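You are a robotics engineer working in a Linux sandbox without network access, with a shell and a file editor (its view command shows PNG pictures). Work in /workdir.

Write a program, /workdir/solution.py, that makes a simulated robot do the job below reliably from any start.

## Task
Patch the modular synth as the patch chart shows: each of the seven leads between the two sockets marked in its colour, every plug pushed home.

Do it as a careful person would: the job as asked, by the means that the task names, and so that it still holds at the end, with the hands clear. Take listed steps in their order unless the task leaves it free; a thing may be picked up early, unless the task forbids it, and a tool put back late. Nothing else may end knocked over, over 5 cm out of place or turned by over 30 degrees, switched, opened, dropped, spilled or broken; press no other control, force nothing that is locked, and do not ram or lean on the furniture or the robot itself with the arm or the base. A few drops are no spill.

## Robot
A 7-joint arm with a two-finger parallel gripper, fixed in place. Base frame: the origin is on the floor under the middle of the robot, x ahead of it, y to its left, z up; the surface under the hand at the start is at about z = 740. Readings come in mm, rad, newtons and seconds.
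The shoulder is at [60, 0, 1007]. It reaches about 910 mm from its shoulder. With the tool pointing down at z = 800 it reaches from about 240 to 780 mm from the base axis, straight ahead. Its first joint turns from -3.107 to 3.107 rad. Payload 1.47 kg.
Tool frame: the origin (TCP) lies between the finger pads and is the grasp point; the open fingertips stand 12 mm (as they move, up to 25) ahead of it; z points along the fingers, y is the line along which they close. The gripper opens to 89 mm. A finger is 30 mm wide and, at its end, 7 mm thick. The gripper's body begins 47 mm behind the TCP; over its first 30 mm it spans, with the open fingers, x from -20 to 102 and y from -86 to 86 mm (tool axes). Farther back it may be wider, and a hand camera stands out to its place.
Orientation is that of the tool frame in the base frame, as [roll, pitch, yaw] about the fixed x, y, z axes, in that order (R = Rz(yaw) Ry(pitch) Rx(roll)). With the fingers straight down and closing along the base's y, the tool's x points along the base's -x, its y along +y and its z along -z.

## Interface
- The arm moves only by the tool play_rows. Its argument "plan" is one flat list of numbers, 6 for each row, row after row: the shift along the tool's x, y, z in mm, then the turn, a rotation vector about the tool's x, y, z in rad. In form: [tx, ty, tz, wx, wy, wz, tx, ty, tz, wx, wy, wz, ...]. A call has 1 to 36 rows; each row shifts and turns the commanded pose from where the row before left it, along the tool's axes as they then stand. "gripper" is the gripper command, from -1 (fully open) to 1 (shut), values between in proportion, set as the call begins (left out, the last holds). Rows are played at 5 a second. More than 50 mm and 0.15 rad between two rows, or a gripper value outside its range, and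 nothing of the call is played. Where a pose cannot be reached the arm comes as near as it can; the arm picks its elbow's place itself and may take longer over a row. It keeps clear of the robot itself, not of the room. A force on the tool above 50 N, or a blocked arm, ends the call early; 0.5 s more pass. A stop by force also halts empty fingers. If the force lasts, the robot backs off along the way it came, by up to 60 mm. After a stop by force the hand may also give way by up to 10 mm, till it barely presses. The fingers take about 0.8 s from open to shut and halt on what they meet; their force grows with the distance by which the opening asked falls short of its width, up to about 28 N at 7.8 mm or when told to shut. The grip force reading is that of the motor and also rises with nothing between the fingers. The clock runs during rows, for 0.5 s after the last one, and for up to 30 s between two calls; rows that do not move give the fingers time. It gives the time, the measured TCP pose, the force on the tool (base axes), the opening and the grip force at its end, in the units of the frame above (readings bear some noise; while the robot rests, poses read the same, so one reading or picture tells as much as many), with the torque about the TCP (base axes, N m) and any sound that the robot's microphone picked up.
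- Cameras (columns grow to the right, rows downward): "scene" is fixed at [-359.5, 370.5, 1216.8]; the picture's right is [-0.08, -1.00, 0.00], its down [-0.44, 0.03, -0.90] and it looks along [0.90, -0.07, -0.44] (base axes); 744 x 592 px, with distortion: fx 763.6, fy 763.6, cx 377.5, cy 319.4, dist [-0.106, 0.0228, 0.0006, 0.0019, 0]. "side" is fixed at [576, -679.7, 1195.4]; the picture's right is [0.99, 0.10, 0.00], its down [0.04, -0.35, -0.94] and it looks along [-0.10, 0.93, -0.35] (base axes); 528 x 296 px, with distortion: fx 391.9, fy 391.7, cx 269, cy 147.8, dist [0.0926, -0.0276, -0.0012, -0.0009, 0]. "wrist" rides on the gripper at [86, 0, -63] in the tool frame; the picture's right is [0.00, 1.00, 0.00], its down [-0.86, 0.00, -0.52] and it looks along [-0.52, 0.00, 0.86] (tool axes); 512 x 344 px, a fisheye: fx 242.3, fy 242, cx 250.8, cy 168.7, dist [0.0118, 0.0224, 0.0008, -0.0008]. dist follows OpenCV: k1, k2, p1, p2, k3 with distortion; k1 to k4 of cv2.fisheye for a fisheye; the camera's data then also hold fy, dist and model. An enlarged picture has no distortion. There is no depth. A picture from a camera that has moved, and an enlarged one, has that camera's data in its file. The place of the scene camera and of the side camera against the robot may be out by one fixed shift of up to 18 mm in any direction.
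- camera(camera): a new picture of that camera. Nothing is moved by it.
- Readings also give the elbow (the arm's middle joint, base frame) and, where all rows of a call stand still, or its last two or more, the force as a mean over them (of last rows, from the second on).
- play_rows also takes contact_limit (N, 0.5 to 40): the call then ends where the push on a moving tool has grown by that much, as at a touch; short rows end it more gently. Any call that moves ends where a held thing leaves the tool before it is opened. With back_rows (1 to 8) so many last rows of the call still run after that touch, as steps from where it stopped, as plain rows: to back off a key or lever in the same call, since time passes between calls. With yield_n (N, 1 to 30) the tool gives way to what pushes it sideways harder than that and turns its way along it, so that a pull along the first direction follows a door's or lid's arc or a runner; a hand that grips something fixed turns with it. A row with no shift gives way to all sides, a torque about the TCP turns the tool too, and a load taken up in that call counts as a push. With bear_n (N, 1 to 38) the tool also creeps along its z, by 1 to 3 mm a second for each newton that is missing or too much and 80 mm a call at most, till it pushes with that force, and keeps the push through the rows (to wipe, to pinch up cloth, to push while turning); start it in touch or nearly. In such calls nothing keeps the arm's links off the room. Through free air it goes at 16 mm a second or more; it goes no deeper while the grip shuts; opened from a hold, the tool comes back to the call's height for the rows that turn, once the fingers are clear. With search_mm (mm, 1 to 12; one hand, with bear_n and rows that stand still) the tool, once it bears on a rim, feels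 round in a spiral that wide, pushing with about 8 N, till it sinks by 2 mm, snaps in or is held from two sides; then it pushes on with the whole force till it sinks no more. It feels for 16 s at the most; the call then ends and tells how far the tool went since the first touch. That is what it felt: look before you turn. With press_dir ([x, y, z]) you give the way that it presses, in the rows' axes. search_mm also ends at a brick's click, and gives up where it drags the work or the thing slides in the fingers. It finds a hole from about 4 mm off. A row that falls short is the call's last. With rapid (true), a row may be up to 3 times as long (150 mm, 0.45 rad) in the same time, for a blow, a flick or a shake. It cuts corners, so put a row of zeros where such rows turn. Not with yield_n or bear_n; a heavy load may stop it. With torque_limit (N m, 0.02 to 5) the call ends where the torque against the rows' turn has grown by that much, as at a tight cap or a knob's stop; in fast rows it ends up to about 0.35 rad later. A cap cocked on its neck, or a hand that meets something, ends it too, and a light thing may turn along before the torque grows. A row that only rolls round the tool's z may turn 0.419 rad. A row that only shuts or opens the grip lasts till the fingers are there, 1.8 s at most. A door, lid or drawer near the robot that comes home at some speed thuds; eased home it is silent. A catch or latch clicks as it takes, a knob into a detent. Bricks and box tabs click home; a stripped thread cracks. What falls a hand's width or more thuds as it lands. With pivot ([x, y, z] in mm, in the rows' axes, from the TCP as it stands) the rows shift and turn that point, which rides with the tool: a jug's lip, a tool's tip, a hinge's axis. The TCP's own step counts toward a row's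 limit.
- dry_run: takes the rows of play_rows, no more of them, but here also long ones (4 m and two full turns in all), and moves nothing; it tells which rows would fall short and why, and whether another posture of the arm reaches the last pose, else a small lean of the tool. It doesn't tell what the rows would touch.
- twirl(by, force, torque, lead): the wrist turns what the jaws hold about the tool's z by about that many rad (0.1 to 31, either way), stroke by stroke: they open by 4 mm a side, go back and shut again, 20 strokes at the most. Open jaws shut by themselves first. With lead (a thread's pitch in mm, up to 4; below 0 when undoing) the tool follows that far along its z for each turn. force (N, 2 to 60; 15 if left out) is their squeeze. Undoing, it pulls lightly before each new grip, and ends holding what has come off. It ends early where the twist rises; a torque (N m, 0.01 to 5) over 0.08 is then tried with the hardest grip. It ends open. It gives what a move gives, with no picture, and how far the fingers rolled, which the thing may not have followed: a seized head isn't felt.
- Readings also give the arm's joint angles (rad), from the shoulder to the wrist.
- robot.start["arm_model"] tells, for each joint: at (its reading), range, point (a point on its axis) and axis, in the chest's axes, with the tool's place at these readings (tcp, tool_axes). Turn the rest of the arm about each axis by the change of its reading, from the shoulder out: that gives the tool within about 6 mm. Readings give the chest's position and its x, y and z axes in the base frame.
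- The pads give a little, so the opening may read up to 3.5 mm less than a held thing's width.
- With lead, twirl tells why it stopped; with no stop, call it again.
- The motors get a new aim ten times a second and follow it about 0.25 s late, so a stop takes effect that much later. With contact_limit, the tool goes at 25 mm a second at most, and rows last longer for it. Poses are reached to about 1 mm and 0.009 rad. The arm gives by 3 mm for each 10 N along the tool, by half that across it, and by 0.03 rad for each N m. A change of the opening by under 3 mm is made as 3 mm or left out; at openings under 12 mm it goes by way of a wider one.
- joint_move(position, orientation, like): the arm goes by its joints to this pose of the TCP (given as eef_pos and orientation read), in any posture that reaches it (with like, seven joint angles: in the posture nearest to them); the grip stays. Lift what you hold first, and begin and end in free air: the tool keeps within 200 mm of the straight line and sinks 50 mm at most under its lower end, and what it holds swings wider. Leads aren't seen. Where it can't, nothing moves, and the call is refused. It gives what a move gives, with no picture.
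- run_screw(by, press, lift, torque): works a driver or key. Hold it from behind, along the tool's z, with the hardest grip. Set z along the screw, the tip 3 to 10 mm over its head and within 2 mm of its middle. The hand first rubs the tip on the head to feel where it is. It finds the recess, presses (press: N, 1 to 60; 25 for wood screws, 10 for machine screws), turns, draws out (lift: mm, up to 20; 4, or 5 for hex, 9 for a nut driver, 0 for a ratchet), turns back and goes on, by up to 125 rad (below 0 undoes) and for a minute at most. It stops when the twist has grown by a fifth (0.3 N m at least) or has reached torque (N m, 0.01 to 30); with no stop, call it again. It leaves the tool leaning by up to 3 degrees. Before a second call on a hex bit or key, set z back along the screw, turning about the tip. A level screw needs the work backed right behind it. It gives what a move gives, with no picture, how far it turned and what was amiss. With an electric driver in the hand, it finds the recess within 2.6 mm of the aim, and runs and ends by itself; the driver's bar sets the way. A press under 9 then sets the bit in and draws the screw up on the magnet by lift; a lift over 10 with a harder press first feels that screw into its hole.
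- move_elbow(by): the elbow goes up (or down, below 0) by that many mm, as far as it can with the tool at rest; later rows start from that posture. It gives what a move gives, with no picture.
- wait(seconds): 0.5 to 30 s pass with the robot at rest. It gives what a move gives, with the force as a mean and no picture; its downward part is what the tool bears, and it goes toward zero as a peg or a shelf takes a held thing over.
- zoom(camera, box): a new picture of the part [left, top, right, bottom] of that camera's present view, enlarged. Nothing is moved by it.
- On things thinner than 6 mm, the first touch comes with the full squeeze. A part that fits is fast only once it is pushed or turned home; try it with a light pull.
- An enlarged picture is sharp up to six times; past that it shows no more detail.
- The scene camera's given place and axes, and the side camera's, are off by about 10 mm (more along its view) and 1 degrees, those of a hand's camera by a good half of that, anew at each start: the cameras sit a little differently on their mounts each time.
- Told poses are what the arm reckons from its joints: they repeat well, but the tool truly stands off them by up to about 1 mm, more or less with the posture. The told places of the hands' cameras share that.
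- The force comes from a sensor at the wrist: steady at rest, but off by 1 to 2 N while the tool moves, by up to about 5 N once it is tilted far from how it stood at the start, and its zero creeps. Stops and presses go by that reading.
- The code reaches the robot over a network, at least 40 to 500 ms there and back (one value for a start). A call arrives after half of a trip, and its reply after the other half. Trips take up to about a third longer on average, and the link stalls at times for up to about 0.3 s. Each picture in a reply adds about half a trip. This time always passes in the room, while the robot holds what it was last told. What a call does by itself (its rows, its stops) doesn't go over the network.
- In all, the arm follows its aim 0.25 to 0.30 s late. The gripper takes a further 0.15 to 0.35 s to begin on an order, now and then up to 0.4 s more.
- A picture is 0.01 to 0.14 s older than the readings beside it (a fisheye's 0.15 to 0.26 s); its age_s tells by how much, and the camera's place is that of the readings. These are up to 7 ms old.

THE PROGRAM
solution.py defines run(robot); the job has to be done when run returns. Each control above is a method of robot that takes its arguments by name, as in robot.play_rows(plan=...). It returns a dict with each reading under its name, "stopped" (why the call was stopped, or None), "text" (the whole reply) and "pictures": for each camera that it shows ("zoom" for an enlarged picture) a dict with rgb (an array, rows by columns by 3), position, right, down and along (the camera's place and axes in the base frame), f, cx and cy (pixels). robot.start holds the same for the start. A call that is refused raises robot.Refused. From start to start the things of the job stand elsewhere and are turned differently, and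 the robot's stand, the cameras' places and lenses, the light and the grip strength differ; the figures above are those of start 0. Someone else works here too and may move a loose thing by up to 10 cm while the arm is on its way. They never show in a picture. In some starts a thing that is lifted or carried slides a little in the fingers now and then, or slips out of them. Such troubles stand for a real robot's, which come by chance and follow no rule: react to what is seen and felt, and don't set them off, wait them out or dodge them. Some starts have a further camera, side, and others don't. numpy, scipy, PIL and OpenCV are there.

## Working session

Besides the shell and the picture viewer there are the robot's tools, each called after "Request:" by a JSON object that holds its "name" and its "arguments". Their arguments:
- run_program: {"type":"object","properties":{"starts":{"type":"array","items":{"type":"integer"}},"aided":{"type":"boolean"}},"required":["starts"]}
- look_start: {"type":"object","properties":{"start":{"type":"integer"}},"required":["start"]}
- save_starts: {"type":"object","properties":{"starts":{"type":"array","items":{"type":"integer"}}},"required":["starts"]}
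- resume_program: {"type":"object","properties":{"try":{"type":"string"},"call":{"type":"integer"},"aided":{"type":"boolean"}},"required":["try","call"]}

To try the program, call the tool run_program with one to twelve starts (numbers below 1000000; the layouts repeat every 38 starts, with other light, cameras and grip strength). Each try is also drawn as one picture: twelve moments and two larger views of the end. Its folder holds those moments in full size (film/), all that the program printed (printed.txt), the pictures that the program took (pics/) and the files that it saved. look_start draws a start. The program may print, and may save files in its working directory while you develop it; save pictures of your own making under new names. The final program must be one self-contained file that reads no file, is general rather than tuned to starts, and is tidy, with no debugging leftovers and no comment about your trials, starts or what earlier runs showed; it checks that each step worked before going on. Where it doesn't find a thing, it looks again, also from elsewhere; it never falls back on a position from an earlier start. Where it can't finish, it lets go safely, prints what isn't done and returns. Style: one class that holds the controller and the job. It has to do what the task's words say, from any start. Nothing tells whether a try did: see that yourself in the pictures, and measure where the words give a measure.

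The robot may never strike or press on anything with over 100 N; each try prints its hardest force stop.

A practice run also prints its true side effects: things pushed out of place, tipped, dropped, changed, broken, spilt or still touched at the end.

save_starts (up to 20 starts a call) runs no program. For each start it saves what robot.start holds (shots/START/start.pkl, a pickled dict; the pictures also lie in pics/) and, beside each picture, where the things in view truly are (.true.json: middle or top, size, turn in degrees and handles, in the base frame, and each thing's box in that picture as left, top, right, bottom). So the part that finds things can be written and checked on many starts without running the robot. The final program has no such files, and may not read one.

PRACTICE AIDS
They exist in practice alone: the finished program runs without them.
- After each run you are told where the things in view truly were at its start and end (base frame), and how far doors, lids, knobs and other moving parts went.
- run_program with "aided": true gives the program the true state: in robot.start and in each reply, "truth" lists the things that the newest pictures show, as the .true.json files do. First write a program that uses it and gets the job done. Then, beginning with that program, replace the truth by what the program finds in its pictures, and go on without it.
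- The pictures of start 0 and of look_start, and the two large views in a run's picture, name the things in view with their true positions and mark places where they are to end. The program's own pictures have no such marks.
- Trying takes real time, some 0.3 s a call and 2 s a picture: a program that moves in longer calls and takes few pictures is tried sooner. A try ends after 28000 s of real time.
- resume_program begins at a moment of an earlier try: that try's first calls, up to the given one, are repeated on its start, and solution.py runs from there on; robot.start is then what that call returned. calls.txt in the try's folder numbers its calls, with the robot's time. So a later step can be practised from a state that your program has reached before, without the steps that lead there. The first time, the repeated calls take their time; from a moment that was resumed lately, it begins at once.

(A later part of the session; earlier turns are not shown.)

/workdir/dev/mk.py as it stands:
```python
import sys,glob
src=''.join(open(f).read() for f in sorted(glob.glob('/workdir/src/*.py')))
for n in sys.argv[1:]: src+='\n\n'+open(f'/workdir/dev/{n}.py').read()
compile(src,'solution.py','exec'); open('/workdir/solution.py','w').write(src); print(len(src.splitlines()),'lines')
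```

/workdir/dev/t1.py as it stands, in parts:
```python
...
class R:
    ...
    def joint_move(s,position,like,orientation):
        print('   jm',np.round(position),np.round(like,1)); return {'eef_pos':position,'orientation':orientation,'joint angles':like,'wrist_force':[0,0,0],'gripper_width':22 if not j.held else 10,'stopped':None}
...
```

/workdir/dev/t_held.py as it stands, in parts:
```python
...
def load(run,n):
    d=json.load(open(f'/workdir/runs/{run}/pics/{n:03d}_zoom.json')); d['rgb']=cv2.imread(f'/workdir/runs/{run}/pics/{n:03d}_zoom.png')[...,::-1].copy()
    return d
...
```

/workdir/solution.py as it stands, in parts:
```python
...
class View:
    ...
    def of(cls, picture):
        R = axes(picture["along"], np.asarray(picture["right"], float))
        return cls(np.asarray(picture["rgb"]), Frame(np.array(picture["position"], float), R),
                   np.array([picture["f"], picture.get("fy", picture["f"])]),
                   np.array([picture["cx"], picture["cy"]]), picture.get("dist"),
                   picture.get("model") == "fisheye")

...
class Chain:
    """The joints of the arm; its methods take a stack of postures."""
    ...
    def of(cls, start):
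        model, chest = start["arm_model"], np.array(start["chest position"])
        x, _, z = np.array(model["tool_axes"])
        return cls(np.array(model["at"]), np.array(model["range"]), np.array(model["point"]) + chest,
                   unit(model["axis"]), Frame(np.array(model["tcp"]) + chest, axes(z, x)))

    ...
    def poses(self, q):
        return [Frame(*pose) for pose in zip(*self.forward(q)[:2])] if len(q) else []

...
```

```bash
cd /workdir && cat src/30_plugs.py; cat dev/ck.py dev/ed.py dev/hi.sh dev/at.sh dev/e9.py dev/e10.py dev/t14.py; ls runs
```

```text
# ---------------------------------------------------------------- seeing plugs

@dataclass
class Plug:
    """The middle of a barrel's front shoulder, and the way its pin points."""
    p: np.ndarray
    a: np.ndarray

    def behind(self, length):
        return self.p - np.multiply.outer(length, self.a)

    @property
    def middle(self):
        return self.behind(BARREL_LENGTH / 2)

    @property
    def tip(self):
        return self.behind(-PIN_LENGTH)

    @property
    def back(self):
        return self.behind(PLUG_BACK)

    @property
    def bottom(self):
        """The height of the barrel's lowest point."""
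        return self.behind([CHAMFER, BARREL_LENGTH])[:, 2].min() - BARREL_RADIUS * np.hypot(*self.a[:2])

    @property
    def on_table(self):
        """Whether it rests on the table, level or tipped a little by its cord."""
        return bool(abs(self.bottom - TABLE) < 3 and abs(self.a[2]) < 0.36)

    def out_of(self, frame):
        return Plug(frame.out(self.p), frame.R @ self.a)

    def into(self, frame):
        return Plug(frame.into(self.p), self.a @ frame.R)


def tint(rgb):
    """Shares of red and blue in a colour, and, counting less, its brightness."""
    rgb = np.asarray(rgb, np.float32)
    total = rgb.sum(-1)
    return np.stack([rgb[..., 0] / total, rgb[..., 2] / total, 0.09 * np.log(total)], -1)


def likenesses(view, grey):
    """For each lead and pixel, 1 if it has the lead's colour, and 0 if another explains it better."""
    seen = tint((cv2.GaussianBlur(view.rgb.astype(np.float32), (0, 0), 0.7) + 2) / grey) - tint(WOOD)
    square = np.einsum("ijk,ijk->ij", seen, seen)
    shares, distances = [], []
    for way in tint([*COLOURS.values(), CHEEK, BLACK]) - tint(WOOD):
        shares.append(seen @ way / (way @ way))
        nearest = np.clip(shares[-1], 0.55, 1.25)
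        distances.append(np.sqrt(np.abs(square + (way @ way) * nearest * (nearest - 2 * shares[-1]))))
    likes = {}
    for k, colour in enumerate(COLOURS):
        margin = np.min(distances[:k] + distances[k + 1:], 0) - distances[k]
        likes[colour] = np.clip(2.5 * shares[k] - 0.7, 0, 1) * np.clip(0.6 + margin / 0.03, 0, 1)
    return likes


def plug_scores(view, colour, places, ways):
    """How much the view looks like a plug (up to 1) with its shoulder at each place."""
    side = unit(np.cross(ways, places - view.frame.p))
    score = 1.0
    for coloured, weight, along, across in (
            (True, 0.7, (2, 7, 12, 17, 22), (-3.5,)), (True, 0.7, (2, 7, 12, 17, 22), (3.5,)),
            (True, 0.6, (27, 31, 35, 40), (0,)), (False, 0.8, (2, 9, 16, 23), (-8, 8)),
            (False, 0.6, (33, 40), (-5, 5)), (False, 0.8, (-3.5, -8), (-3.2, 3.2))):
        s, w = (ticks.reshape(-1, 1) for ticks in np.meshgrid(along, across))
        values, valid = view.sample(places[:, None] - s * ways[:, None] + w * side[:, None], view.likes[colour])
        score = score * (1 - weight * np.where(valid, 1 - values if coloured else values, 0.5).mean(1))
    return score


def thick_spots(view, colour, count):
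    """Pixels at which the colour lies as thick as on a barrel."""
    like = view.likes[colour]
    middle = view.rays(np.array(like.shape[::-1]) / 2)
    scale = view.focal[0] * max(-middle[2], 0.3) / (view.frame.p[2] - TABLE)
    spots = cv2.GaussianBlur(like, (0, 0), 3.5 * scale) - 0.8 * cv2.GaussianBlur(like, (0, 0), 10 * scale)
    rows, columns = np.nonzero((spots == ndimage.maximum_filter(spots, int(14 * scale) | 1)) & (spots > 0.22))
    return np.column_stack([columns, rows])[np.argsort(-spots[rows, columns])[:count]]


def way_of(bearing, pitch):
    return np.stack([np.cos(bearing) * np.cos(pitch), np.sin(bearing) * np.cos(pitch), np.sin(pitch)], -1)


def guess_plugs(views, colour, heights, pitches, count=10):
    """Plugs seen in the first view, as (score in all views, plug), best first.

    Their barrels' middles are sought at these heights, and their pins at these pitches.
    """
    grid = np.stack(np.meshgrid(heights, np.radians(np.arange(0, 360, 15)), pitches, [-5, 0, 5], [0]), -1)
    spread = np.array([3.0 * (len(heights) > 1), 0.12, 0.15 * (len(pitches) > 1), 2.5, 1.5])
    random, eye, found = np.random.default_rng(0), views[0].frame.p, []
    for ray in views[0].rays(thick_spots(views[0], colour, count)):
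        trials = grid.reshape(-1, 5)
        for shrink in (1, 0.7, 0.4, 0.25, 0):
            height, bearing, pitch, ahead, aside = trials.T
            ways = way_of(bearing, pitch)
            places = (eye + np.outer((height - eye[2]) / min(ray[2], -0.1), ray)
                      + (BARREL_LENGTH / 2 + ahead[:, None]) * ways
                      + aside[:, None] * way_of(bearing + np.pi / 2, 0 * pitch))
            scores = np.prod([plug_scores(view, colour, places, ways) for view in views], 0)
            best = np.argsort(-scores)[:5]
            trials = np.repeat(trials[best], 60, 0) + random.normal(size=(300, 5)) * spread * shrink
        found.append((scores[best[0]] ** (1 / len(views)), Plug(places[best[0]], ways[best[0]])))
    kept = []
    for score, plug in sorted(found, key=lambda pair: -pair[0]):
        if all(np.linalg.norm(plug.middle - other.middle) > 9 for _, other in kept):
            kept.append((score, plug))
    return kept


def outline(plug, eye, whole=True):
    """Points on a plug's outline as seen from the eye, or only on its front; and points 1 mm outside."""
    sight = unit(plug.p - eye)
    side = unit(np.cross(plug.a, sight))
    facing, beyond = plug.a @ sight, np.cross(side, plug.a)
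    along = np.r_[np.linspace(2, 22, 9), 24.5, 25.0, 29, 32, 34.5] if whole else np.linspace(1.5, 4.5, 3)
    radii, further = (np.interp(s, *PROFILE)[:, None] for s in (along, along + 0.1))
    taper = (further - radii) / 0.1
    rolled = np.clip(-taper * facing / np.sqrt(1.001 - facing ** 2), -0.8, 0.8)
    points, normals = [], []
    for sign in (1, -1):
        spokes = rolled * beyond + sign * np.sqrt(1 - rolled ** 2) * side
        points.append(plug.behind(along) + radii * spokes)
        normals.append(unit(spokes + taper * plug.a))
    angles = np.radians(np.outer([1, -1], np.linspace(6 if facing > 0 else 30, 60, 5))).reshape(-1, 1)
    spokes = -np.sign(facing) * np.cos(angles) * beyond + np.sin(angles) * side
    normals.append(unit(np.cos(angles) * np.cross(sight, side) + np.sin(angles) * side * abs(facing)))
    wide = (normals[-1] * (spokes - plug.a)).sum(1, keepdims=True) > 0
    points.append(plug.p + (BARREL_RADIUS - CHAMFER) * spokes + wide * CHAMFER * (spokes - plug.a))
    points = np.vstack(points)
    return points, points + np.vstack(normals)


def edge_offsets(view, colour, plug, reach, whole):
    """How far outside its outline's points a plug's edge is seen (mm), and where one is seen."""
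    points, outside = outline(plug, view.frame.p, whole)
    pixel = np.linalg.norm(plug.p - view.frame.p) / view.focal[0]
    step = pixel / 2
    gap = int(max(5, 0.5 / step))
    offsets = np.arange(-int(reach / step) - gap, int(reach / step) + gap + 1) * step
    lines = points[:, None] + offsets[:, None] * (outside - points)[:, None]
    rgb, valid = view.sample(lines, cv2.GaussianBlur(view.rgb.astype(np.float32), (0, 0), 1.0))
    own = view.sample(lines, view.likes[colour])[0]
    slope = np.linalg.norm(np.gradient(rgb, axis=1), axis=-1)[:, gap:-gap]
    strength = slope * own[:, :-2 * gap] * (1 - 0.7 * own[:, 2 * gap:])
    offsets = offsets[gap:-gap]
    peak = offsets[(strength / (1 + (offsets / reach) ** 2)).argmax(1)]
    weights = slope ** 3 * (np.abs(offsets - peak[:, None]) < 2.2 * pixel) + 1e-9
    return weights @ offsets / weights.sum(1), valid.all(1) & (strength.max(1) > 0.4)


def fit_plug(views, colour, plug, prior=None, reaches=(3.0, 1.5, 0.9), whole=True):
    """The plug whose outline fits the views, and the share of its outline that is seen to fit.

    `prior` gives further errors of a plug, in spreads, from what else is known of it.
    """
    guess = plug
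    tilt = axes(plug.a, np.cross(plug.a, views[0].frame.p - plug.p))

    def plug_of(x):
        a = unit(tilt @ [0.1 * x[3], 0.1 * x[4], 1.0])
        return Plug(guess.middle + 3 * x[:3] + a * BARREL_LENGTH / 2, a)

    def in_views(x):
        plug = plug_of(x)
        shifts = np.vstack([np.zeros(3), 0.7 * x[5:].reshape(-1, 3)])
        return [Plug(plug.p + shift, plug.a) for shift in shifts]

    def misfits(x, edges):
        parts = []
        for view, plug, (pixels, normals, seen) in zip(views, in_views(x), edges):
            at = view.project(outline(plug, view.frame.p, whole)[0])
            parts.append((((at - pixels) * normals).sum(1))[seen])
        return np.concatenate(parts)

    x = np.zeros(2 + 3 * len(views))
    for reach in reaches:
        edges = []
        for view, plug in zip(views, in_views(x)):
            offsets, seen = edge_offsets(view, colour, plug, reach, whole)
            at, outside = (view.project(points) for points in outline(plug, view.frame.p, whole))
            scale = np.linalg.norm(outside - at, axis=1, keepdims=True) + 1e-9
            spread = np.hypot(0.35, scale * 0.06 * reach)
            edges.append((at + offsets[:, None] * (outside - at), (outside - at) / scale / spread, seen))
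        x = optimize.least_squares(
            lambda x: np.r_[softened(misfits(x, edges)), x * np.where(np.arange(len(x)) < 5, 0.4, 1.0),
                            prior(plug_of(x)) if prior else []], x, max_nfev=12).x
    return plug_of(x), (np.abs(misfits(x, edges)) < 2.5).sum() / sum(len(edge[2]) for edge in edges)


def fit_rims(view, plug, spreads):
    """A held plug, seen from behind, by its three rims; and how plainly these show (from about 0.5 on, well).

    `spreads` tell how well its place along its axis, its place across it and its pitch were known.
    """
    side = unit(np.cross(plug.a, view.frame.p - plug.p))
    near = np.cross(side, plug.a)
    shifts, asides = np.arange(-8, 8.01, 0.08), np.arange(-1.5, 1.51, 0.15)
    image = cv2.GaussianBlur(np.sqrt(view.rgb.astype(np.float32) + 4), (0, 0), 1.3)
    stations, profiles, places = np.array([CHAMFER, BARREL_LENGTH, PLUG_BACK]), [], []
    for along, radius, arc in zip(stations, np.interp(stations, *PROFILE), (0.9, 0.9, 1.5)):
        angles = np.linspace(-arc, arc, 17)[:, None]
        spokes = np.cos(angles) * near + np.sin(angles) * side
        middles = plug.behind(along) + shifts[:, None, None] * near + asides[:, None] * side
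        inner, outer = (view.sample(middles.reshape(-1, 1, 3) + (radius + step) * spokes, image)[0]
                        for step in (-0.15, 0.15))
        contrast = np.linalg.norm(outer - inner, axis=-1).reshape(len(shifts), len(asides), -1)
        strength = np.log1p(contrast / 0.2).mean(-1)
        profiles.append(strength.max(1) - np.median(strength))
        places.append(middles[np.arange(len(shifts)), strength.argmax(1)])
    front, back = np.indices((len(shifts),) * 2)
    rear = np.round(front + (back - front) * (stations[1] - stations[0]) / (stations[2] - stations[0])).astype(int)
    pitch = (shifts[back] - shifts[front]) / PLUG_BACK
    rear_profile = ndimage.maximum_filter1d(profiles[1], 3)
    plain = np.cbrt(np.maximum(0.03, [profiles[0][front], rear_profile[rear], profiles[2][back]]).prod(0))
    best = (plain / (1 + (pitch / 0.3) ** 2 + (shifts[rear] / 7) ** 2)).argmax()
    picks = front.flat[best], rear.flat[best], back.flat[best]
    seen = [view.project(places[k][pick - 1 + profiles[k][max(pick - 1, 0):pick + 2].argmax()])
            for k, pick in enumerate(picks)]
    scale = np.linalg.norm(plug.p - view.frame.p) / view.focal[0]

    def plug_of(x):
        a = unit(plug.a + x[2] * spreads[2] * near + x[4] * 0.02 * side)
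        return Plug(plug.behind(17) + x[0] * spreads[0] * plug.a + x[1] * spreads[1] * near + x[3] * 0.3 * side + 17 * a, a)

    x = optimize.least_squares(lambda x: np.r_[
        ((view.project(plug_of(x).behind(stations)) - seen) * scale / [0.3, 0.08]).ravel(), x], np.zeros(5)).x
    return plug_of(x), plain.flat[best]


def resting_on(level, spread, known, angle_spread):
    """The prior of a plug that rests on a level surface, pitched about as known."""
    return lambda plug: [(plug.bottom - level) / spread, (plug.a[2] - known.a[2]) / angle_spread]


def near_to(known, eye, depth_spread, angle_spread):
    """The prior of a plug whose distance from the eye and whose direction are about known."""
    return lambda plug: np.r_[(plug.behind(20) - known.behind(20)) @ unit(known.p - eye) / depth_spread,
                              (plug.a - known.a) / angle_spread]


def cord_points(views, colour):
    """Points of a lead's cord on which three views agree, and the way that it runs at each."""
    thin = [cv2.morphologyEx(view.likes[colour], cv2.MORPH_TOPHAT, np.ones((25, 25))) for view in views]
    pixels = np.argwhere(cv2.erode(thin[0], np.ones((3, 3))) > 0.5)[:, ::-1]
    if len(pixels) < 20:
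        return np.zeros((0, 3)), np.zeros((0, 3))
    rays, eye = views[0].rays(pixels[::len(pixels) // 700 + 1]), views[0].frame.p
    heights = TABLE + np.arange(2, 190, 1.5)
    lines = eye + rays[:, None] * ((heights - eye[2]) / np.minimum(rays[:, 2:], -0.1))[..., None]
    agreement = np.prod([np.multiply(*view.sample(lines, cv2.GaussianBlur(image, (0, 0), 1.5)))
                         for view, image in zip(views[1:], thin[1:])], 0)
    points = lines[np.arange(len(lines)), agreement.argmax(1)][agreement.max(1) > 0.35]
    middles, ways = [], []
    for point in points[::3]:
        near = points[np.linalg.norm(points - point, axis=1) < 12]
        if len(near) >= 8:
            _, spreads, directions = np.linalg.svd(near - near.mean(0))
            if spreads[0] > 2.5 * spreads[1]:
                middles.append(near.mean(0))
                ways.append(directions[0])
    return np.reshape(middles, (-1, 3)), np.reshape(ways, (-1, 3))
import sys,json,re,numpy as np,cv2,glob,pickle,types,os
sys.path.insert(0,'/workdir/dev')
S=types.ModuleType('S'); sys.modules['S']=S
exec(''.join(open(f).read() for f in sorted(glob.glob('/workdir/src/*.py'))),S.__dict__)
np.set_printoptions(precision=2,suppress=True,linewidth=200)
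def job(tr,n):
    def back(x):
        if isinstance(x,tuple) and len(x)==3 and isinstance(x[0],str) and x[0]=='@': return getattr(S,x[1])(**{k:back(v) for k,v in x[2].items()})
        if isinstance(x,dict): return {k:back(v) for k,v in x.items()}
        if isinstance(x,(list,tuple)): return type(x)(back(y) for y in x)
        return x
    j=S.Patcher.__new__(S.Patcher); j.__dict__=back(pickle.load(open(f'/workdir/runs/{tr}/ck_{n}.pkl','rb')))
    L=S.Litter()
    for c,m in j.litter.items(): L.maps[c]=np.unpackbits(m)[:L.maps[c].size].reshape(L.maps[c].shape).astype(bool)
    j.litter=L; return j
def view(j,run,n):
    d=json.load(open(f'/workdir/runs/{run}/pics/{n:03d}_zoom.json')); d['rgb']=cv2.imread(f'/workdir/runs/{run}/pics/{n:03d}_zoom.png')[...,::-1].copy()
    v=S.mounted(S.View.of(d),j.mount); v.likes=S.likenesses(v,j.grey); return v
def sub(p,a,b):
    p='/workdir/'+p; s=open(p).read(); assert s.count(a)==1,(p,a,s.count(a)); open(p,'w').write(s.replace(a,b))
def between(p,a,b,new):
    p='/workdir/'+p; s=open(p).read(); i=s.index(a); k=s.index(b,i+1) if b else len(s); open(p,'w').write(s[:i]+new+s[k:])
#!/bin/bash
# hi.sh RUN [from-pattern] [n]: high-level log
awk -v pat="${2:-CK .* prepared}" '$0~pat{f=1} f' /workdir/runs/$1/log.txt | awk '
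/^   \[[0-9]+ t=/{match($0,/[0-9]+/); n=substr($0,RSTART,RLENGTH); if($0~/thud|click|force on the tool (rose|above|went)|blocked|left the/) print "  ",n,substr($0,length($0)-60); next}
/REFUSED/{if(n!=last) print "   REF",n,substr($0,length($0)-38); last=n; next}
/^(! |CK |> (let_go|tug|lay_down|survey|set_in)|< (draw_near|plugs_near|push_home|handy_spot|fit_rims))/{print n,$0}' | sed -e 's/  */ /g; s/,\[V,V\]//g; s/Plug//g; s/\.\([0-9]\)[0-9]\([] ]\)/.\1\2/g; s/fit_rims.*,\([0-9.]*\)\]$/rims \1/' | cut -c1-150 | awk '/rims/{r=r" "$NF; next} {if(r){print "   rims"r; r=""} print}' | head -${3:-60}
#!/bin/bash
# at.sh RUN from to : log between call numbers
awk -v a=$2 -v b=$3 '/^   \[[0-9]+/{match($0,/[0-9]+/); n=substr($0,RSTART,RLENGTH)+0} n>=a && n<=b' /workdir/runs/$1/log.txt | grep -v -e "zoom {" -e "^ *File" -e '\^\^' -e '^< fit_' -e '^> check' -e '^< locate' -e '^> draw_near' | sed -e "s/play_rows/r/; s/joint_move 0/jm/; s/'contact_limit'/lim/; s/stopped in row \([0-9]*\).*/STOP\1/; s/  */ /g; s/'gripper'/g/; s/'bear_n'/bear/; s/, 'yield_n': [0-9]*//; s/, / /g; s/ t=[0-9.]*//" | { if [ -z "$Q" ]; then sed -e 's/ q=\[[^]]*\]//'; else cat; fi; } | cut -c1-150
def run(robot):
    j=here(robot,'028_start0',34,128,0)
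    j.held=Plug(np.array([-13.26,0,28.21]),unit([-.97,0,.26]))
    place=j.room.synth.out(socket_place((1,5)))+UP*110
    def go(lean,cam):
        goal=j.holding_at(place,leaning(cam,np.radians(lean)))
        q,c=j.chain.postures([goal],j.joints,1.0)
        try:
            j.note(j.robot.joint_move(position=goal.p.tolist(),orientation=Rotation.from_matrix(goal.R).as_euler('xyz').tolist(),like=q[0].tolist())); print(lean,'ok',q[0].round(1),j.joints.round(1))
        except robot.Refused as e: print(lean,'REF',q[0].round(1))
    for lean in range(10,76,6): go(lean,0.85)
    for lean in range(64,-16,-20): go(lean,0.85)
    for lean in range(0,76,15):
        j.follow(glide(j.tool,j.holding_at(place,leaning(0.85,np.radians(lean))))); print(lean,'rows',j.joints.round(1),j.reply['t'])
def run(robot):
    j=Patcher(robot); ch=j.chain; out=open('probe.txt','w')
    def go(q,like=True,dp=0):
        f=ch.poses(np.array([q],float))[0]; k={'like':list(map(float,q))} if like else {}
        try: j.note(robot.joint_move(position=(f.p+dp).tolist(),orientation=Rotation.from_matrix(f.R).as_euler('xyz').tolist(),**k))
        except robot.Refused as e: return None
        return j.joints.copy()
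    home=[-0.3,-0.3,0,2.0,0,1.3,0]; go(home)
    for q6 in (0.8,1.2):
      for q4 in (2.6,2.8,3.0):
        row=[]
        for q2 in (-0.5,-0.7,-0.8,-0.9,-1.1,-1.3):
            q=np.array([-0.3,q2,0,q4,0,q6,0])
            if ch.poses(q[None])[0].p[2]<870: row.append('low'); continue
            r=go(q); s='ok' if r is not None else 'REF'
            if r is None:
                r=go(q,dp=np.array([1.,1,1])); s+='/jit-ok' if r is not None else ''
            if r is None:
                r=go(q,like=False); s+='/nolike-ok' if r is not None else ''
            if r is not None:
                if np.abs(r-q).max()>.08: s+=str(r.round(1).tolist())
                if go(home) is None: s+='(no way back)'; go(home,False)
            row.append(s)
        print(q6,q4,row,file=out)
    # crossing the double singularity
    for q2a,q2b in ((-.2,.4),(-.4,-.3),(.2,.4),(0.,0.)):
      for q5 in (0,-.5,-1.):
        a=np.array([0.,q2a,0,2.3,q5,.4,0]); b=np.array([0.,q2b,0,2.3,q5,-.9,0]); go(home); r0=go(a); r=go(b)
        print(q2a,q2b,q5,'start',r0 is not None and np.abs(r0-a).max().round(2),'->',r is not None and np.abs(r-b).max().round(2),file=out)
from ck import *
from S import *
rows=[]
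for f in sorted(glob.glob('/workdir/runs/03[01]*/log.txt')):
    s=int(re.search(r'start(\d+)',f).group(1)); ch=Chain.of(pickle.load(open(f'/workdir/shots/{s%38}/start.pkl','rb'))); q=None; seen=set()
    for line in open(f):
        m=re.search(r'REFUSED.*(\[[^]]*\])',line); a=re.search(r'q=(\[[^]]*\])',line)
        if m and q is not None:
            n=re.search(r'\[(\d+)\]',line).group(1)
            if n not in seen: rows.append((0,s,n,q,np.array(m.group(1)[1:-1].split(),float),ch)); seen.add(n)
        elif a:
            new=np.array(eval(a.group(1)))
            if 'joint_move' in line and q is not None: rows.append((1,s,0,q,new,ch))
            q=new
def feats(q0,q1,ch):
    L=np.linspace(q0,q1,21); p,R,pts,sp=ch.forward(L)
    J=np.concatenate([np.cross(sp,p[:,None]-pts)/300,sp],2); sv=np.linalg.svd(J,compute_uv=False)[:,-1]
    o=hand_outline(22)[0]; H=np.array([Frame(a,b).out(o) for a,b in zip(p,R)])
    col=np.maximum(np.linalg.norm(H[...,:2]-ch.points[0,:2],axis=-1),H[...,2]-1007).min()
    wr=np.hypot(*(pts[:,5,:2]-ch.points[0,:2]).T).min()
    return [sv.min(),np.hypot(L[:,1],L[:,5]).min(),min(p[0,2],p[-1,2])-p[:,2].min(),col,wr,q1[3],np.abs(q1-q0).max()]
F=np.array([feats(*r[3:]) for r in rows]); ok=np.array([r[0] for r in rows])==1
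print('sv, q2q6, sink, hand-col, wrist-col, q4, dq'); print(ok.sum(),np.percentile(F[ok],[0,1,5,50,95,99,100],axis=0))
for r,f in zip(rows,F):
    if not r[0]: print(r[1],r[2],r[3].round(1).tolist(),r[4].round(1).tolist(),f[:5])
print('---')
def cap(P,a,b):
    t=np.clip((P-a)@(b-a)/((b-a)@(b-a)),0,1); return np.linalg.norm(P-a-t[...,None]*(b-a),axis=-1)
def f2(q0,q1,ch):
    L=np.linspace(q0,q1,11); p,R,pts,sp=ch.forward(L); sph=link_spheres(pts,p); sh=pts[0,1]; foot=sh-UP*267
    d=cap(sph,foot,sh); o=hand_outline(22)[0]; H=np.array([Frame(a,b).out(o) for a,b in zip(p,R)]); h=cap(H,foot,sh).min(1)
    return np.r_[d[-1],h[-1],d.min(),h.min()]
G=np.array([f2(*r[3:]) for r in rows]); 
print(np.percentile(G[ok],[0,.5,1,2,5],axis=0).round())
for r,g,f in zip(rows,G,F):
    if not r[0] and f[1]>.2: print(r[4].round(1).tolist(),g.round().astype(int).tolist())
print('accepted')
for k in np.argsort(np.where(ok,G[:,:6].min(1),999))[:14]: print(rows[k][4].round(1).tolist(),G[k].round().astype(int).tolist())
print(rows[0][5].points)
003_start0
004_start0
005_start0
006_start0
007_start0
008_start0
009_start0
010_start0
011_start0
012_start0
012_start1
012_start12
012_start9
013_start1
013_start12
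013_start13
013_start16
013_start19
013_start22
013_start23
013_start24
013_start27
013_start5
013_start8
013_start9
014_start0
015_start0
016_start0
017_start0
018_start0
019_start0
020_start0
020_start1
020_start5
020_start8
021_start0
022_start0
022_start1
022_start5
022_start8
023_start0
023_start1
023_start5
023_start8
024_start1
025_start0
025_start1
025_start5
025_start8
026_start0
026_start1
026_start5
026_start8
027_start0
027_start1
027_start5
027_start8
028_start0
028_start8
029_start0
030_start0
030_start1
030_start12
030_start8
031_start0
031_start1
031_start12
031_start14
031_start2
031_start3
031_start5
031_start8
032_start12
```

```bash
cd /workdir && ls runs/031_start0 | head -50; ls runs/031_start0/film; python3 dev/t14.py 2>&1 | head -70
```

```text
calls.txt
ck
ck_307.pkl
ck_37.pkl
ck_404.pkl
ck_502.pkl
ck_604.pkl
ck_700.pkl
ck_794.pkl
ck_899.pkl
d_0053_grasp.jpg
d_0090_withdraw.jpg
d_0154_let_go.jpg
d_0227_let_go.jpg
d_0261_tug.jpg
d_0276_grasp.jpg
d_0307_withdraw.jpg
d_0328_grasp.jpg
d_0361_withdraw.jpg
d_0378_grasp.jpg
d_0404_withdraw.jpg
d_0422_grasp.jpg
d_0455_withdraw.jpg
d_0472_grasp.jpg
d_0502_withdraw.jpg
d_0521_grasp.jpg
d_0558_withdraw.jpg
d_0574_grasp.jpg
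d_0604_withdraw.jpg
d_0623_grasp.jpg
d_0656_withdraw.jpg
d_0672_grasp.jpg
d_0700_withdraw.jpg
d_0717_grasp.jpg
d_0750_withdraw.jpg
d_0766_grasp.jpg
d_0794_withdraw.jpg
d_0814_grasp.jpg
d_0851_withdraw.jpg
d_0868_grasp.jpg
d_0899_withdraw.jpg
film
film.png
log.txt
pics
printed.txt
solution.py
00_0s.png
01_48s.png
02_85s.png
03_141s.png
04_221s.png
05_353s.png
06_485s.png
07_664s.png
08_820s.png
09_1016s.png
10_1189s.png
11_1405s.png
sv, q2q6, sink, hand-col, wrist-col, q4, dq
1487 [[  0.     0.     0.   103.95  71.15   0.6    0.  ]
 [  0.03   0.11   0.   133.82 107.68   1.     0.1 ]
 [  0.06   0.28   0.   155.19 140.41   1.3    0.1 ]
 [  0.33   0.92   0.   258.5  252.22   2.4    0.7 ]
 [  0.49   1.63  10.02 489.22 480.44   3.     2.17]
 [  0.51   1.82  20.57 558.54 551.63   3.1    3.91]
 [  0.54   2.02 121.32 630.99 635.97   3.1    4.2 ]]
0 133 [0.5, -0.1, -0.0, 2.5, -0.4, 0.3, -0.2] [0.1, 0.3, 0.0, 2.7, -0.7, -0.9, -0.1] [  0.02   0.     5.21 300.96 261.83]
0 210 [0.5, -0.2, 0.1, 2.7, -0.3, 0.1, -0.2] [0.2, 0.5, 0.2, 2.8, -0.4, -1.3, -0.2] [  0.03   0.14   8.44 271.95 210.35]
0 327 [0.2, -0.0, 0.1, 3.0, -0.6, -0.6, -0.5] [0.4, -0.3, 0.1, 2.8, -0.4, 0.5, -0.7] [  0.04   0.16  14.67 218.59 177.59]
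1 254 [0.7, 0.1, -0.0, 2.6, -0.1, -0.4, -0.3] [0.7, 0.0, -0.0, 2.2, -0.2, 0.9, -0.7] [  0.03   0.07  16.94 362.44 297.89]
12 107 [0.1, -0.6, -0.3, 2.9, 0.5, 0.5, 0.3] [0.8, -0.2, -0.2, 3.1, 1.0, -0.8, 0.4] [  0.08   0.43  22.96 178.45 150.36]
12 108 [0.7, -0.8, -0.7, 3.0, -2.1, 0.6, 2.6] [1.1, 0.5, -0.3, 3.0, 1.1, -1.3, 0.4] [  0.08   0.32  63.92 172.08 142.02]
12 111 [0.9, 0.1, -0.3, 3.1, 0.7, -1.1, 0.8] [1.1, 0.5, -0.3, 3.0, 1.1, -1.3, 0.4] [  0.18   1.1    4.8  172.08 139.11]
8 26 [0.2, -0.6, 0.0, 2.4, 0.0, 1.1, 0.2] [-0.6, -1.0, -0.0, 2.6, 0.0, 1.3, -0.2] [  0.48   1.25   0.   170.88 126.46]
8 84 [-0.5, -0.2, 0.1, 2.7, -0.5, 0.3, -0.3] [-1.0, 0.2, 0.1, 2.8, -0.8, -1.0, -0.2] [  0.02   0.1    4.41 268.95 234.8 ]
8 194 [0.9, -0.8, -0.5, 2.7, -0.4, 1.2, -2.5] [-0.6, -1.1, 1.0, 3.0, 1.2, 1.1, 1.2] [  0.3    1.44   0.   160.11 148.05]
8 203 [0.2, -0.3, 0.1, 2.4, 0.0, 1.2, -0.3] [-0.7, -1.1, 1.0, 3.0, 1.2, 1.1, 1.3] [  0.3    1.24   0.   165.88 167.12]
0 65 [0.2, -0.2, 0.1, 2.7, -0.5, 0.2, -0.3] [-0.2, 0.4, 0.1, 2.8, -0.9, -1.1, -0.2] [  0.02   0.1   20.37 247.67 220.06]
0 405 [0.1, -0.2, 0.0, 2.9, -1.3, -0.5, 0.7] [0.2, -0.6, 0.0, 2.7, -0.0, 0.8, -0.1] [  0.05   0.34   0.   219.84 209.73]
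0 580 [0.2, -0.1, 0.1, 2.5, -0.5, 0.5, -0.3] [-0.1, 0.1, -0.0, 2.7, -0.9, -0.6, -0.1] [  0.01   0.01  13.15 296.16 269.28]
0 826 [0.2, -0.1, -0.1, 2.5, -0.6, 0.5, -0.3] [-0.2, 0.1, 0.0, 2.7, -1.0, -0.4, -0.2] [  0.01   0.01   0.   287.46 269.28]
0 874 [0.2, 0.0, -0.0, 2.4, -0.6, 0.5, -0.3] [-0.1, 0.1, -0.1, 2.6, -1.0, -0.4, -0.1] [  0.02   0.06   3.67 319.27 297.97]
12 92 [-0.5, -0.3, -0.0, 2.5, -0.1, 1.2, -0.4] [-0.6, -0.7, 0.3, 3.0, -0.4, 0.5, -0.4] [  0.3    0.86   0.   195.12 161.19]
12 119 [-1.4, -0.2, 0.1, 2.9, -1.8, -0.7, 0.6] [-1.3, -0.9, -0.2, 2.9, -1.7, -1.0, 0.9] [  0.19   0.73   0.   113.09 150.16]
12 120 [0.7, -1.2, -0.1, 3.1, 1.4, -1.3, -1.6] [-1.1, -1.3, -0.3, 3.1, -1.7, -0.7, 1.1] [  0.15   1.48   0.   102.13  91.73]
12 121 [0.6, -1.1, 0.1, 3.1, 1.4, -1.3, -1.5] [-0.4, -1.2, 0.3, 2.7, -0.5, 1.1, 1.8] [  0.17   1.15   4.96 104.37 107.07]
14 85 [-1.3, -0.5, -0.1, 2.9, -1.8, -1.0, 0.6] [-0.4, -1.1, 0.3, 2.9, -0.6, 0.8, 1.7] [  0.06   0.79   0.67 138.81 125.87]
14 106 [0.0, -0.7, -0.3, 3.0, 0.4, 0.5, 0.3] [0.7, -0.1, -0.2, 3.1, 0.9, -0.9, 0.3] [  0.09   0.45  21.77 180.31 147.95]
14 186 [-1.2, -0.5, -0.1, 2.9, -1.9, -1.1, 0.7] [-1.2, -0.7, -0.1, 3.0, -1.8, -1.0, 0.8] [  0.24   1.21   0.   111.63 158.73]
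14 187 [-1.2, -0.5, -0.1, 2.9, -1.9, -1.1, 0.7] [-0.3, -1.2, 0.4, 3.0, -0.6, 0.8, 1.7] [  0.06   0.85   4.36 120.78 115.05]
14 234 [-1.1, -0.4, -0.2, 2.8, -1.9, -1.0, 0.6] [-0.7, -1.1, 0.3, 3.0, -0.9, 0.5, 1.6] [  0.05   0.79   0.34 154.3  120.27]
14 260 [-0.4, -0.3, -0.0, 2.5, -0.1, 1.2, -0.4] [-0.5, -1.0, 0.3, 3.0, -0.5, 0.7, -0.4] [  0.34   1.15   0.   171.78 132.05]
14 261 [-0.3, -0.9, 0.1, 3.0, -0.7, 0.7, -0.3] [-0.5, -1.1, 0.2, 3.1, -0.7, 0.4, -0.4] [  0.25   1.14   0.   161.94 108.88]
14 262 [-0.3, -1.1, 0.0, 3.0, -1.0, 0.5, -0.2] [-0.9, -1.1, -0.0, 3.1, -1.3, -0.3, -0.4] [  0.07   1.1    0.   157.71 106.36]
14 263 [-0.4, -1.2, -0.4, 3.0, -1.7, 0.2, -0.1] [-1.5, 0.6, 0.2, 2.9, -1.3, -1.3, -0.4] [  0.01   0.61  15.56 159.83 115.09]
14 285 [-1.4, -0.1, 0.1, 2.8, -1.9, -0.7, 0.7] [-1.3, -0.7, -0.1, 2.9, -1.8, -0.9, 0.8] [  0.2    0.71   0.   133.32 174.36]
14 311 [-0.1, -1.2, 0.2, 3.1, -0.6, 0.6, -0.3] [-0.7, -1.0, -0.2, 3.1, -1.5, -0.6, -0.2] [  0.07   1.09   0.   140.24  98.3 ]
14 312 [0.0, -1.4, -0.8, 3.1, -1.6, 0.3, -0.4] [-0.9, 0.2, -0.1, 2.9, -1.4, -1.4, -0.1] [  0.01   0.81   6.16 150.6  120.76]
14 373 [-0.1, -1.2, 0.2, 3.1, -0.6, 0.6, -0.3] [-0.6, -1.1, -0.3, 3.1, -1.5, -0.5, -0.2] [  0.07   1.14   0.   136.75  98.04]
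14 374 [-0.0, -1.4, 0.1, 3.1, -0.7, 0.6, -0.2] [-0.9, 0.2, -0.1, 2.9, -1.4, -1.3, -0.0] [  0.09   0.68   5.56 138.59  71.15]
2 85 [-1.2, -0.1, 0.1, 2.8, -1.7, -0.6, 0.7] [-1.1, -0.8, -0.0, 3.0, -1.6, -0.6, 1.0] [  0.14   0.61   0.   161.35 148.92]
2 86 [-1.1, -0.6, -0.0, 2.9, -1.7, -0.8, 0.9] [-0.3, -0.8, 0.3, 2.7, -0.4, 1.0, 1.8] [  0.06   0.68   0.   158.47 184.94]
2 229 [-0.2, -0.8, 0.0, 2.8, 0.0, 0.9, 0.5] [-0.4, -0.8, 0.2, 2.8, 0.2, 0.9, 2.5] [  0.48   1.2    0.   187.31 170.08]
2 256 [-0.1, -0.8, 0.0, 2.8, 0.0, 0.9, 1.3] [-0.6, -0.9, 0.4, 2.8, 0.4, 1.0, 2.5] [  0.46   1.2    0.   168.39 165.23]
2 324 [-0.2, -0.3, 0.0, 2.5, -0.1, 1.2, -0.2] [-0.4, -0.8, 0.5, 3.1, -0.5, 0.2, -0.6] [  0.21   0.81   1.41 181.72 139.48]
2 326 [-1.0, -0.4, 0.3, 3.1, -1.0, -0.8, -0.8] [-1.5, 0.9, 0.5, 3.1, -0.9, -1.3, -1.1] [  0.14   0.89   0.62 145.32  81.23]
2 327 [-0.7, 0.5, -0.0, 3.1, -0.8, -1.5, -0.7] [-1.5, 1.3, 0.6, 3.1, -0.9, -1.5, -1.2] [  0.21   1.58  40.12 127.63  62.81]
3 112 [0.3, -0.6, -0.3, 3.0, 0.5, 0.2, 0.3] [0.9, 0.1, -0.3, 3.1, 0.9, -1.0, 0.4] [  0.09   0.42  25.4  172.63 139.12]
3 190 [-0.8, -0.7, -0.1, 2.9, -1.6, -1.0, 0.6] [-0.5, -0.9, 0.4, 2.5, -0.4, 1.0, 1.9] [  0.09   0.8    0.   145.11 174.36]
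3 240 [-0.6, -0.1, 0.0, 2.2, -0.0, 1.3, 2.3] [-1.0, -0.8, 0.4, 2.8, 0.4, 0.9, 2.5] [  0.46   1.18   0.   184.09 182.64]
3 385 [-1.2, -0.2, 0.0, 2.9, -1.7, -0.6, 0.7] [-0.6, -0.8, 0.1, 2.9, -0.3, 0.7, -0.0] [  0.04   0.43   0.   172.96 161.78]
3 386 [-1.7, -0.7, 0.9, 2.4, -2.6, -0.8, 2.3] [-0.7, -0.8, -0.0, 2.8, 0.0, 0.9, -0.2] [  0.02   0.75   0.   214.54 170.06]
3 387 [-1.5, -1.0, 0.5, 2.9, -2.1, -0.5, 1.6] [-0.7, -0.9, 0.3, 2.9, -0.4, 0.7, 0.2] [  0.01   0.96   0.   154.81 153.02]
3 388 [-0.8, -0.5, 0.2, 2.7, -0.4, 0.3, 0.2] [-0.7, -0.8, -0.0, 2.8, 0.0, 0.9, -0.2] [  0.27   0.58   0.   214.54 170.06]
3 408 [-0.7, -0.2, 0.2, 2.6, -0.5, 0.4, -0.3] [-1.2, 0.2, 0.1, 2.8, -1.0, -0.8, -0.2] [  0.01   0.06   9.94 253.28 234.76]
3 409 [0.8, -0.7, -1.7, 2.9, -0.2, -0.5, -1.1] [-1.2, 0.6, 0.1, 2.6, -1.1, -1.3, -0.1] [  0.14   0.79   0.   263.99 208.03]
3 510 [-1.0, -0.3, 0.2, 3.1, -1.0, -0.7, -0.4] [-1.3, 0.6, 0.3, 3.0, -1.1, -1.3, -0.5] [  0.13   0.76   4.21 166.2  131.11]
3 634 [-1.2, 0.0, 0.0, 2.7, -1.8, -0.7, 0.7] [-1.1, -0.7, -0.1, 3.0, -1.7, -0.7, 1.0] [  0.17   0.7    0.   145.9  158.73]
3 709 [-0.7, -0.1, -0.0, 2.5, -0.6, 0.4, -0.3] [-1.1, 0.0, -0.0, 2.7, -1.1, -0.5, -0.2] [  0.01   0.06   4.87 286.62 268.93]
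5 83 [-1.2, -0.1, 0.1, 2.8, -1.7, -0.6, 0.7] [-1.0, -0.8, -0.1, 3.0, -1.5, -0.6, 1.0] [  0.13   0.61   0.   167.02 149.41]
5 105 [0.2, -0.7, -0.3, 3.0, 0.5, 0.5, 0.4] [0.8, -0.3, -0.2, 3.1, 1.1, -0.7, 0.5] [  0.08   0.51  15.38 177.77 151.38]
5 106 [0.8, -0.8, -0.8, 3.0, -2.0, 0.6, 2.6] [1.3, 0.8, -0.4, 3.0, 1.1, -1.3, 0.6] [  0.06   0.23  98.99 159.49 112.5 ]
5 108 [0.8, -0.3, -0.8, 3.1, 0.1, -0.8, 1.4] [1.2, 0.6, -0.4, 3.0, 1.0, -1.3, 0.7] [  0.12   0.85   0.16 179.41 134.33]
5 109 [0.3, 0.6, 0.4, 3.0, 0.9, -1.7, 0.4] [1.3, 0.8, -0.4, 3.0, 1.1, -1.3, 0.6] [  0.24   1.53  27.09 150.59 109.24]
5 234 [-1.0, -0.4, -0.0, 3.0, -1.6, -0.5, 0.6] [-0.7, -0.7, 0.0, 2.8, -0.1, 0.8, -0.3] [  0.05   0.5    0.   162.53 177.29]
5 383 [-1.1, -0.3, 0.1, 3.1, -1.0, -0.7, -0.5] [-1.5, 0.7, 0.3, 3.0, -1.1, -1.3, -0.6] [  0.13   0.76   4.43 159.48 119.28]
5 411 [-0.7, -0.1, 0.0, 2.1, -0.0, 1.3, 2.4] [-0.7, -0.8, -0.0, 2.8, 0.0, 0.8, 2.4] [  0.44   1.12   0.   205.44 170.14]
5 427 [-0.8, -0.3, 0.3, 2.7, -0.6, 0.4, -0.3] [-1.2, 0.1, 0.1, 2.8, -1.1, -0.8, -0.2] [  0.03   0.16  18.48 251.79 238.74]
```

```bash
cd /workdir && grep -h REFUSED runs/03*/log.txt | sed 's/.*REFUSED//; s/\[.*//' | sort | uniq -c; grep -i -m3 -n "refus" runs/031_start0/calls.txt; sed -n 60,70p runs/031_start0/calls.txt | cut -c1-400; cat runs/032_start12/probe.txt; grep -h -i "refus" runs/0[012]*/printed.txt runs/0[012]*/log.txt 2>/dev/null | sed 's/.*REFUSED//' | cut -c1-250 | sort | uniq -c | sort -rn | head
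```

```text
    264  it found no way there; nothing 
60 101.3 s joint_move
61 102.7 s joint_move
62 104.1 s joint_move
63 106.2 s joint_move
64 109.1 s joint_move
65 113.0 s play_rows
66 118.0 s joint_move
67 119.7 s play_rows
68 120.0 s zoom
69 121.7 s play_rows
70 122.0 s zoom
0.8 2.6 ['ok', 'ok', 'ok', 'ok', 'ok', 'ok[0.7, -0.9, -0.1, 2.1, 2.3, -1.2, -2.2]']
0.8 2.8 ['ok', 'ok', 'ok', 'ok', 'ok', 'ok']
0.8 3.0 ['low', 'low', 'ok', 'ok', 'ok', 'ok']
1.2 2.6 ['ok', 'ok', 'ok', 'ok', 'ok', 'ok']
1.2 2.8 ['low', 'ok', 'ok', 'ok', 'ok', 'ok']
1.2 3.0 ['low', 'low', 'low', 'low', 'ok', 'ok']
-0.2 0.4 0 start 0.03 -> 0.01
-0.2 0.4 -0.5 start 0.01 -> 0.01
-0.2 0.4 -1.0 start 0.01 -> 0.03
-0.4 -0.3 0 start 0.02 -> 0.05
-0.4 -0.3 -0.5 start 0.01 -> 0.03
-0.4 -0.3 -1.0 start 0.01 -> 0.05
0.2 0.4 0 start 0.01 -> 0.02
0.2 0.4 -0.5 start 0.01 -> 0.04
0.2 0.4 -1.0 start 0.02 -> 0.05
0.0 0.0 0 start 0.08 -> 0.07
0.0 0.0 -0.5 start 0.15 -> 0.14
0.0 0.0 -1.0 start 0.07 -> 0.07
     51  it found no way there; nothing moved
      1 refused ['like'] it found no way there; nothing moved
```

View /workdir/runs/031_start0/film.png

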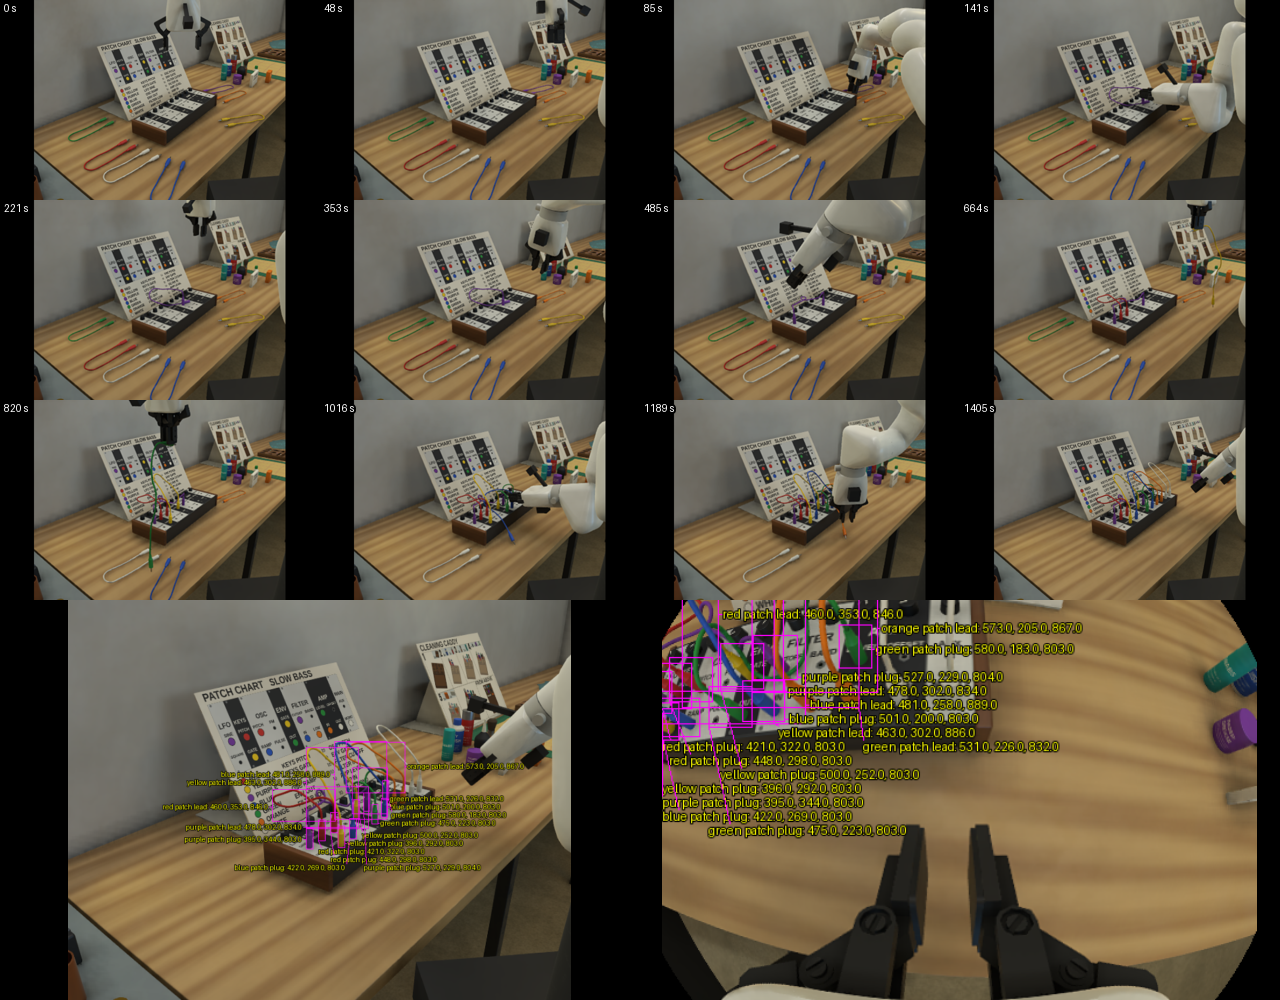

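```bash
cd /workdir && Q=1 dev/at.sh 031_start0 58 68; echo; Q=1 dev/at.sh 030_start8 22 28; echo;  Q=1 dev/at.sh 031_start5 78 88
cat > dev/e11.py <<'EOF'
def run(robot):
    import pickle
    np.set_printoptions(precision=2, suppress=True, linewidth=200)
    ch=Chain.of(pickle.load(open(f'/workdir/shots/{START}/start.pkl','rb')))
    r=robot.wait(seconds=0.5); q0=np.array(r['joint angles']); p0=r['eef_pos']; o0=r['orientation']; q1=np.array(Q1)
    def go(p,o,like):
        try: r=robot.joint_move(position=list(map(float,p)),orientation=list(map(float,o)),**({'like':list(map(float,like))} if like is not None else {}))
        except robot.Refused as e: return None
        return np.array(r['joint angles'])
    def test(tag,q,dp=(0,0,0),like=True):
        f=ch.poses(q[None])[0]; r=go(f.p+dp,Rotation.from_matrix(f.R).as_euler('xyz'),q if like else None)
        print(tag,'REF' if r is None else f'ok {r.round(1)}',end='')
        if r is not None:
            b=go(p0,o0,q0); print(' back','REF' if b is None else np.abs(b-q0).max().round(2),end='')
        print()
    print(q0,p0,ch.poses(q1[None])[0].p)
    test('same',q1); test('again',q1); test('nolike',q1,like=False)
    for dp in ((0,0,40),(0,0,100),(30,0,0),(-30,0,0),(0,30,0),(0,-30,0)): test(dp,q1,dp)
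    for s in (0.25,0.5,0.75): test(s,q0+s*(q1-q0))
    robot.play_rows(plan=[0]*24,gripper=0.5 if r['gripper_width']<15 else 1)
    test('grip changed',q1)
EOF
python3 dev/mk.py e11; cat >> solution.py <<'EOF'
START=8; Q1=[-0.6,-1.0,0.0,2.6,0.0,1.3,-0.2]
EOF
```

```text
1749 linesbash: dev/at.sh: Permission denied
bash: dev/at.sh: Permission denied
bash: dev/at.sh: Permission denied
```

Request:
{"name": "resume_program", "arguments": {"try": "030_start8", "call": 25}}

```text
start 8: the program ran to its end; ended at 52 s after 18 calls; force stops 0; side effects: none; picture: runs/033_start8/film.png
truly, at the start (base frame, mm): red patch lead middle [515.0, 183.0, 742.0]; red patch plug middle [482.0, 90.0, 745.0], turned 175.0 degrees; red patch plug middle [525.0, 85.0, 745.0], turned 175.0 degrees; yellow patch lead middle [317.0, -362.0, 742.0]; yellow patch plug middle [270.0, -274.0, 745.0], turned -162.0 degrees; yellow patch plug middle [313.0, -262.0, 745.0], turned -161.0 degrees; purple patch lead middle [511.0, -578.0, 743.0]; purple patch plug middle [521.0, -479.0, 745.0], turned -109.0 degrees; purple patch plug middle [563.0, -492.0, 745.0], turned -180.0 degrees; blue patch lead middle [374.0, 20.0, 742.0]; blue patch plug middle [319.0, -62.0, 745.0], turned 161.0 degrees; blue patch plug middle [360.0, -78.0, 745.0], turned 160.0 degrees; green patch lead middle [592.0, 182.0, 742.0]; green patch plug middle [593.0, 83.0, 745.0], turned -163.0 degrees; green patch plug middle [636.0, 93.0, 745.0], turned -163.0 degrees; orange patch lead middle [530.0, -508.0, 743.0]
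truly, at the end (base frame, mm): red patch lead middle [515.0, 183.0, 742.0]; red patch plug middle [482.0, 90.0, 745.0], turned 175.0 degrees; red patch plug middle [525.0, 85.0, 745.0], turned 175.0 degrees; yellow patch lead middle [317.0, -362.0, 742.0]; yellow patch plug middle [270.0, -274.0, 745.0], turned -162.0 degrees; yellow patch plug middle [313.0, -262.0, 745.0], turned -161.0 degrees; purple patch lead middle [511.0, -578.0, 743.0]; purple patch plug middle [521.0, -479.0, 745.0], turned -109.0 degrees; purple patch plug middle [563.0, -492.0, 745.0], turned -180.0 degrees; blue patch lead middle [374.0, 20.0, 742.0]; blue patch plug middle [319.0, -62.0, 745.0], turned 161.0 degrees; blue patch plug middle [360.0, -78.0, 745.0], turned 160.0 degrees; green patch lead middle [592.0, 182.0, 742.0]; green patch plug middle [593.0, 83.0, 745.0], turned -163.0 degrees; green patch plug middle [636.0, 93.0, 745.0], turned -163.0 degrees; orange patch lead middle [530.0, -508.0, 743.0]
[ 0.24 -0.59  0.02  2.39  0.    1.09  0.16] [413.7, 92.4, 1056.6] [ 273.91 -146.36 1055.44]
same REF
again REF
nolike ok [-0.1 -1.1 -0.3  2.6 -0.3  1.4  0.1] back 0.01
(0, 0, 40) REF
(0, 0, 100) REF
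(30, 0, 0) REF
(-30, 0, 0) REF
(0, 30, 0) REF
(0, -30, 0) REF
0.25 ok [ 0.  -0.7  0.   2.4  0.   1.1  0.1] back 0.01
0.5 ok [-0.2 -0.8  0.   2.5 -0.   1.2 -0. ] back 0.01
0.75 REF
grip changed REF
```

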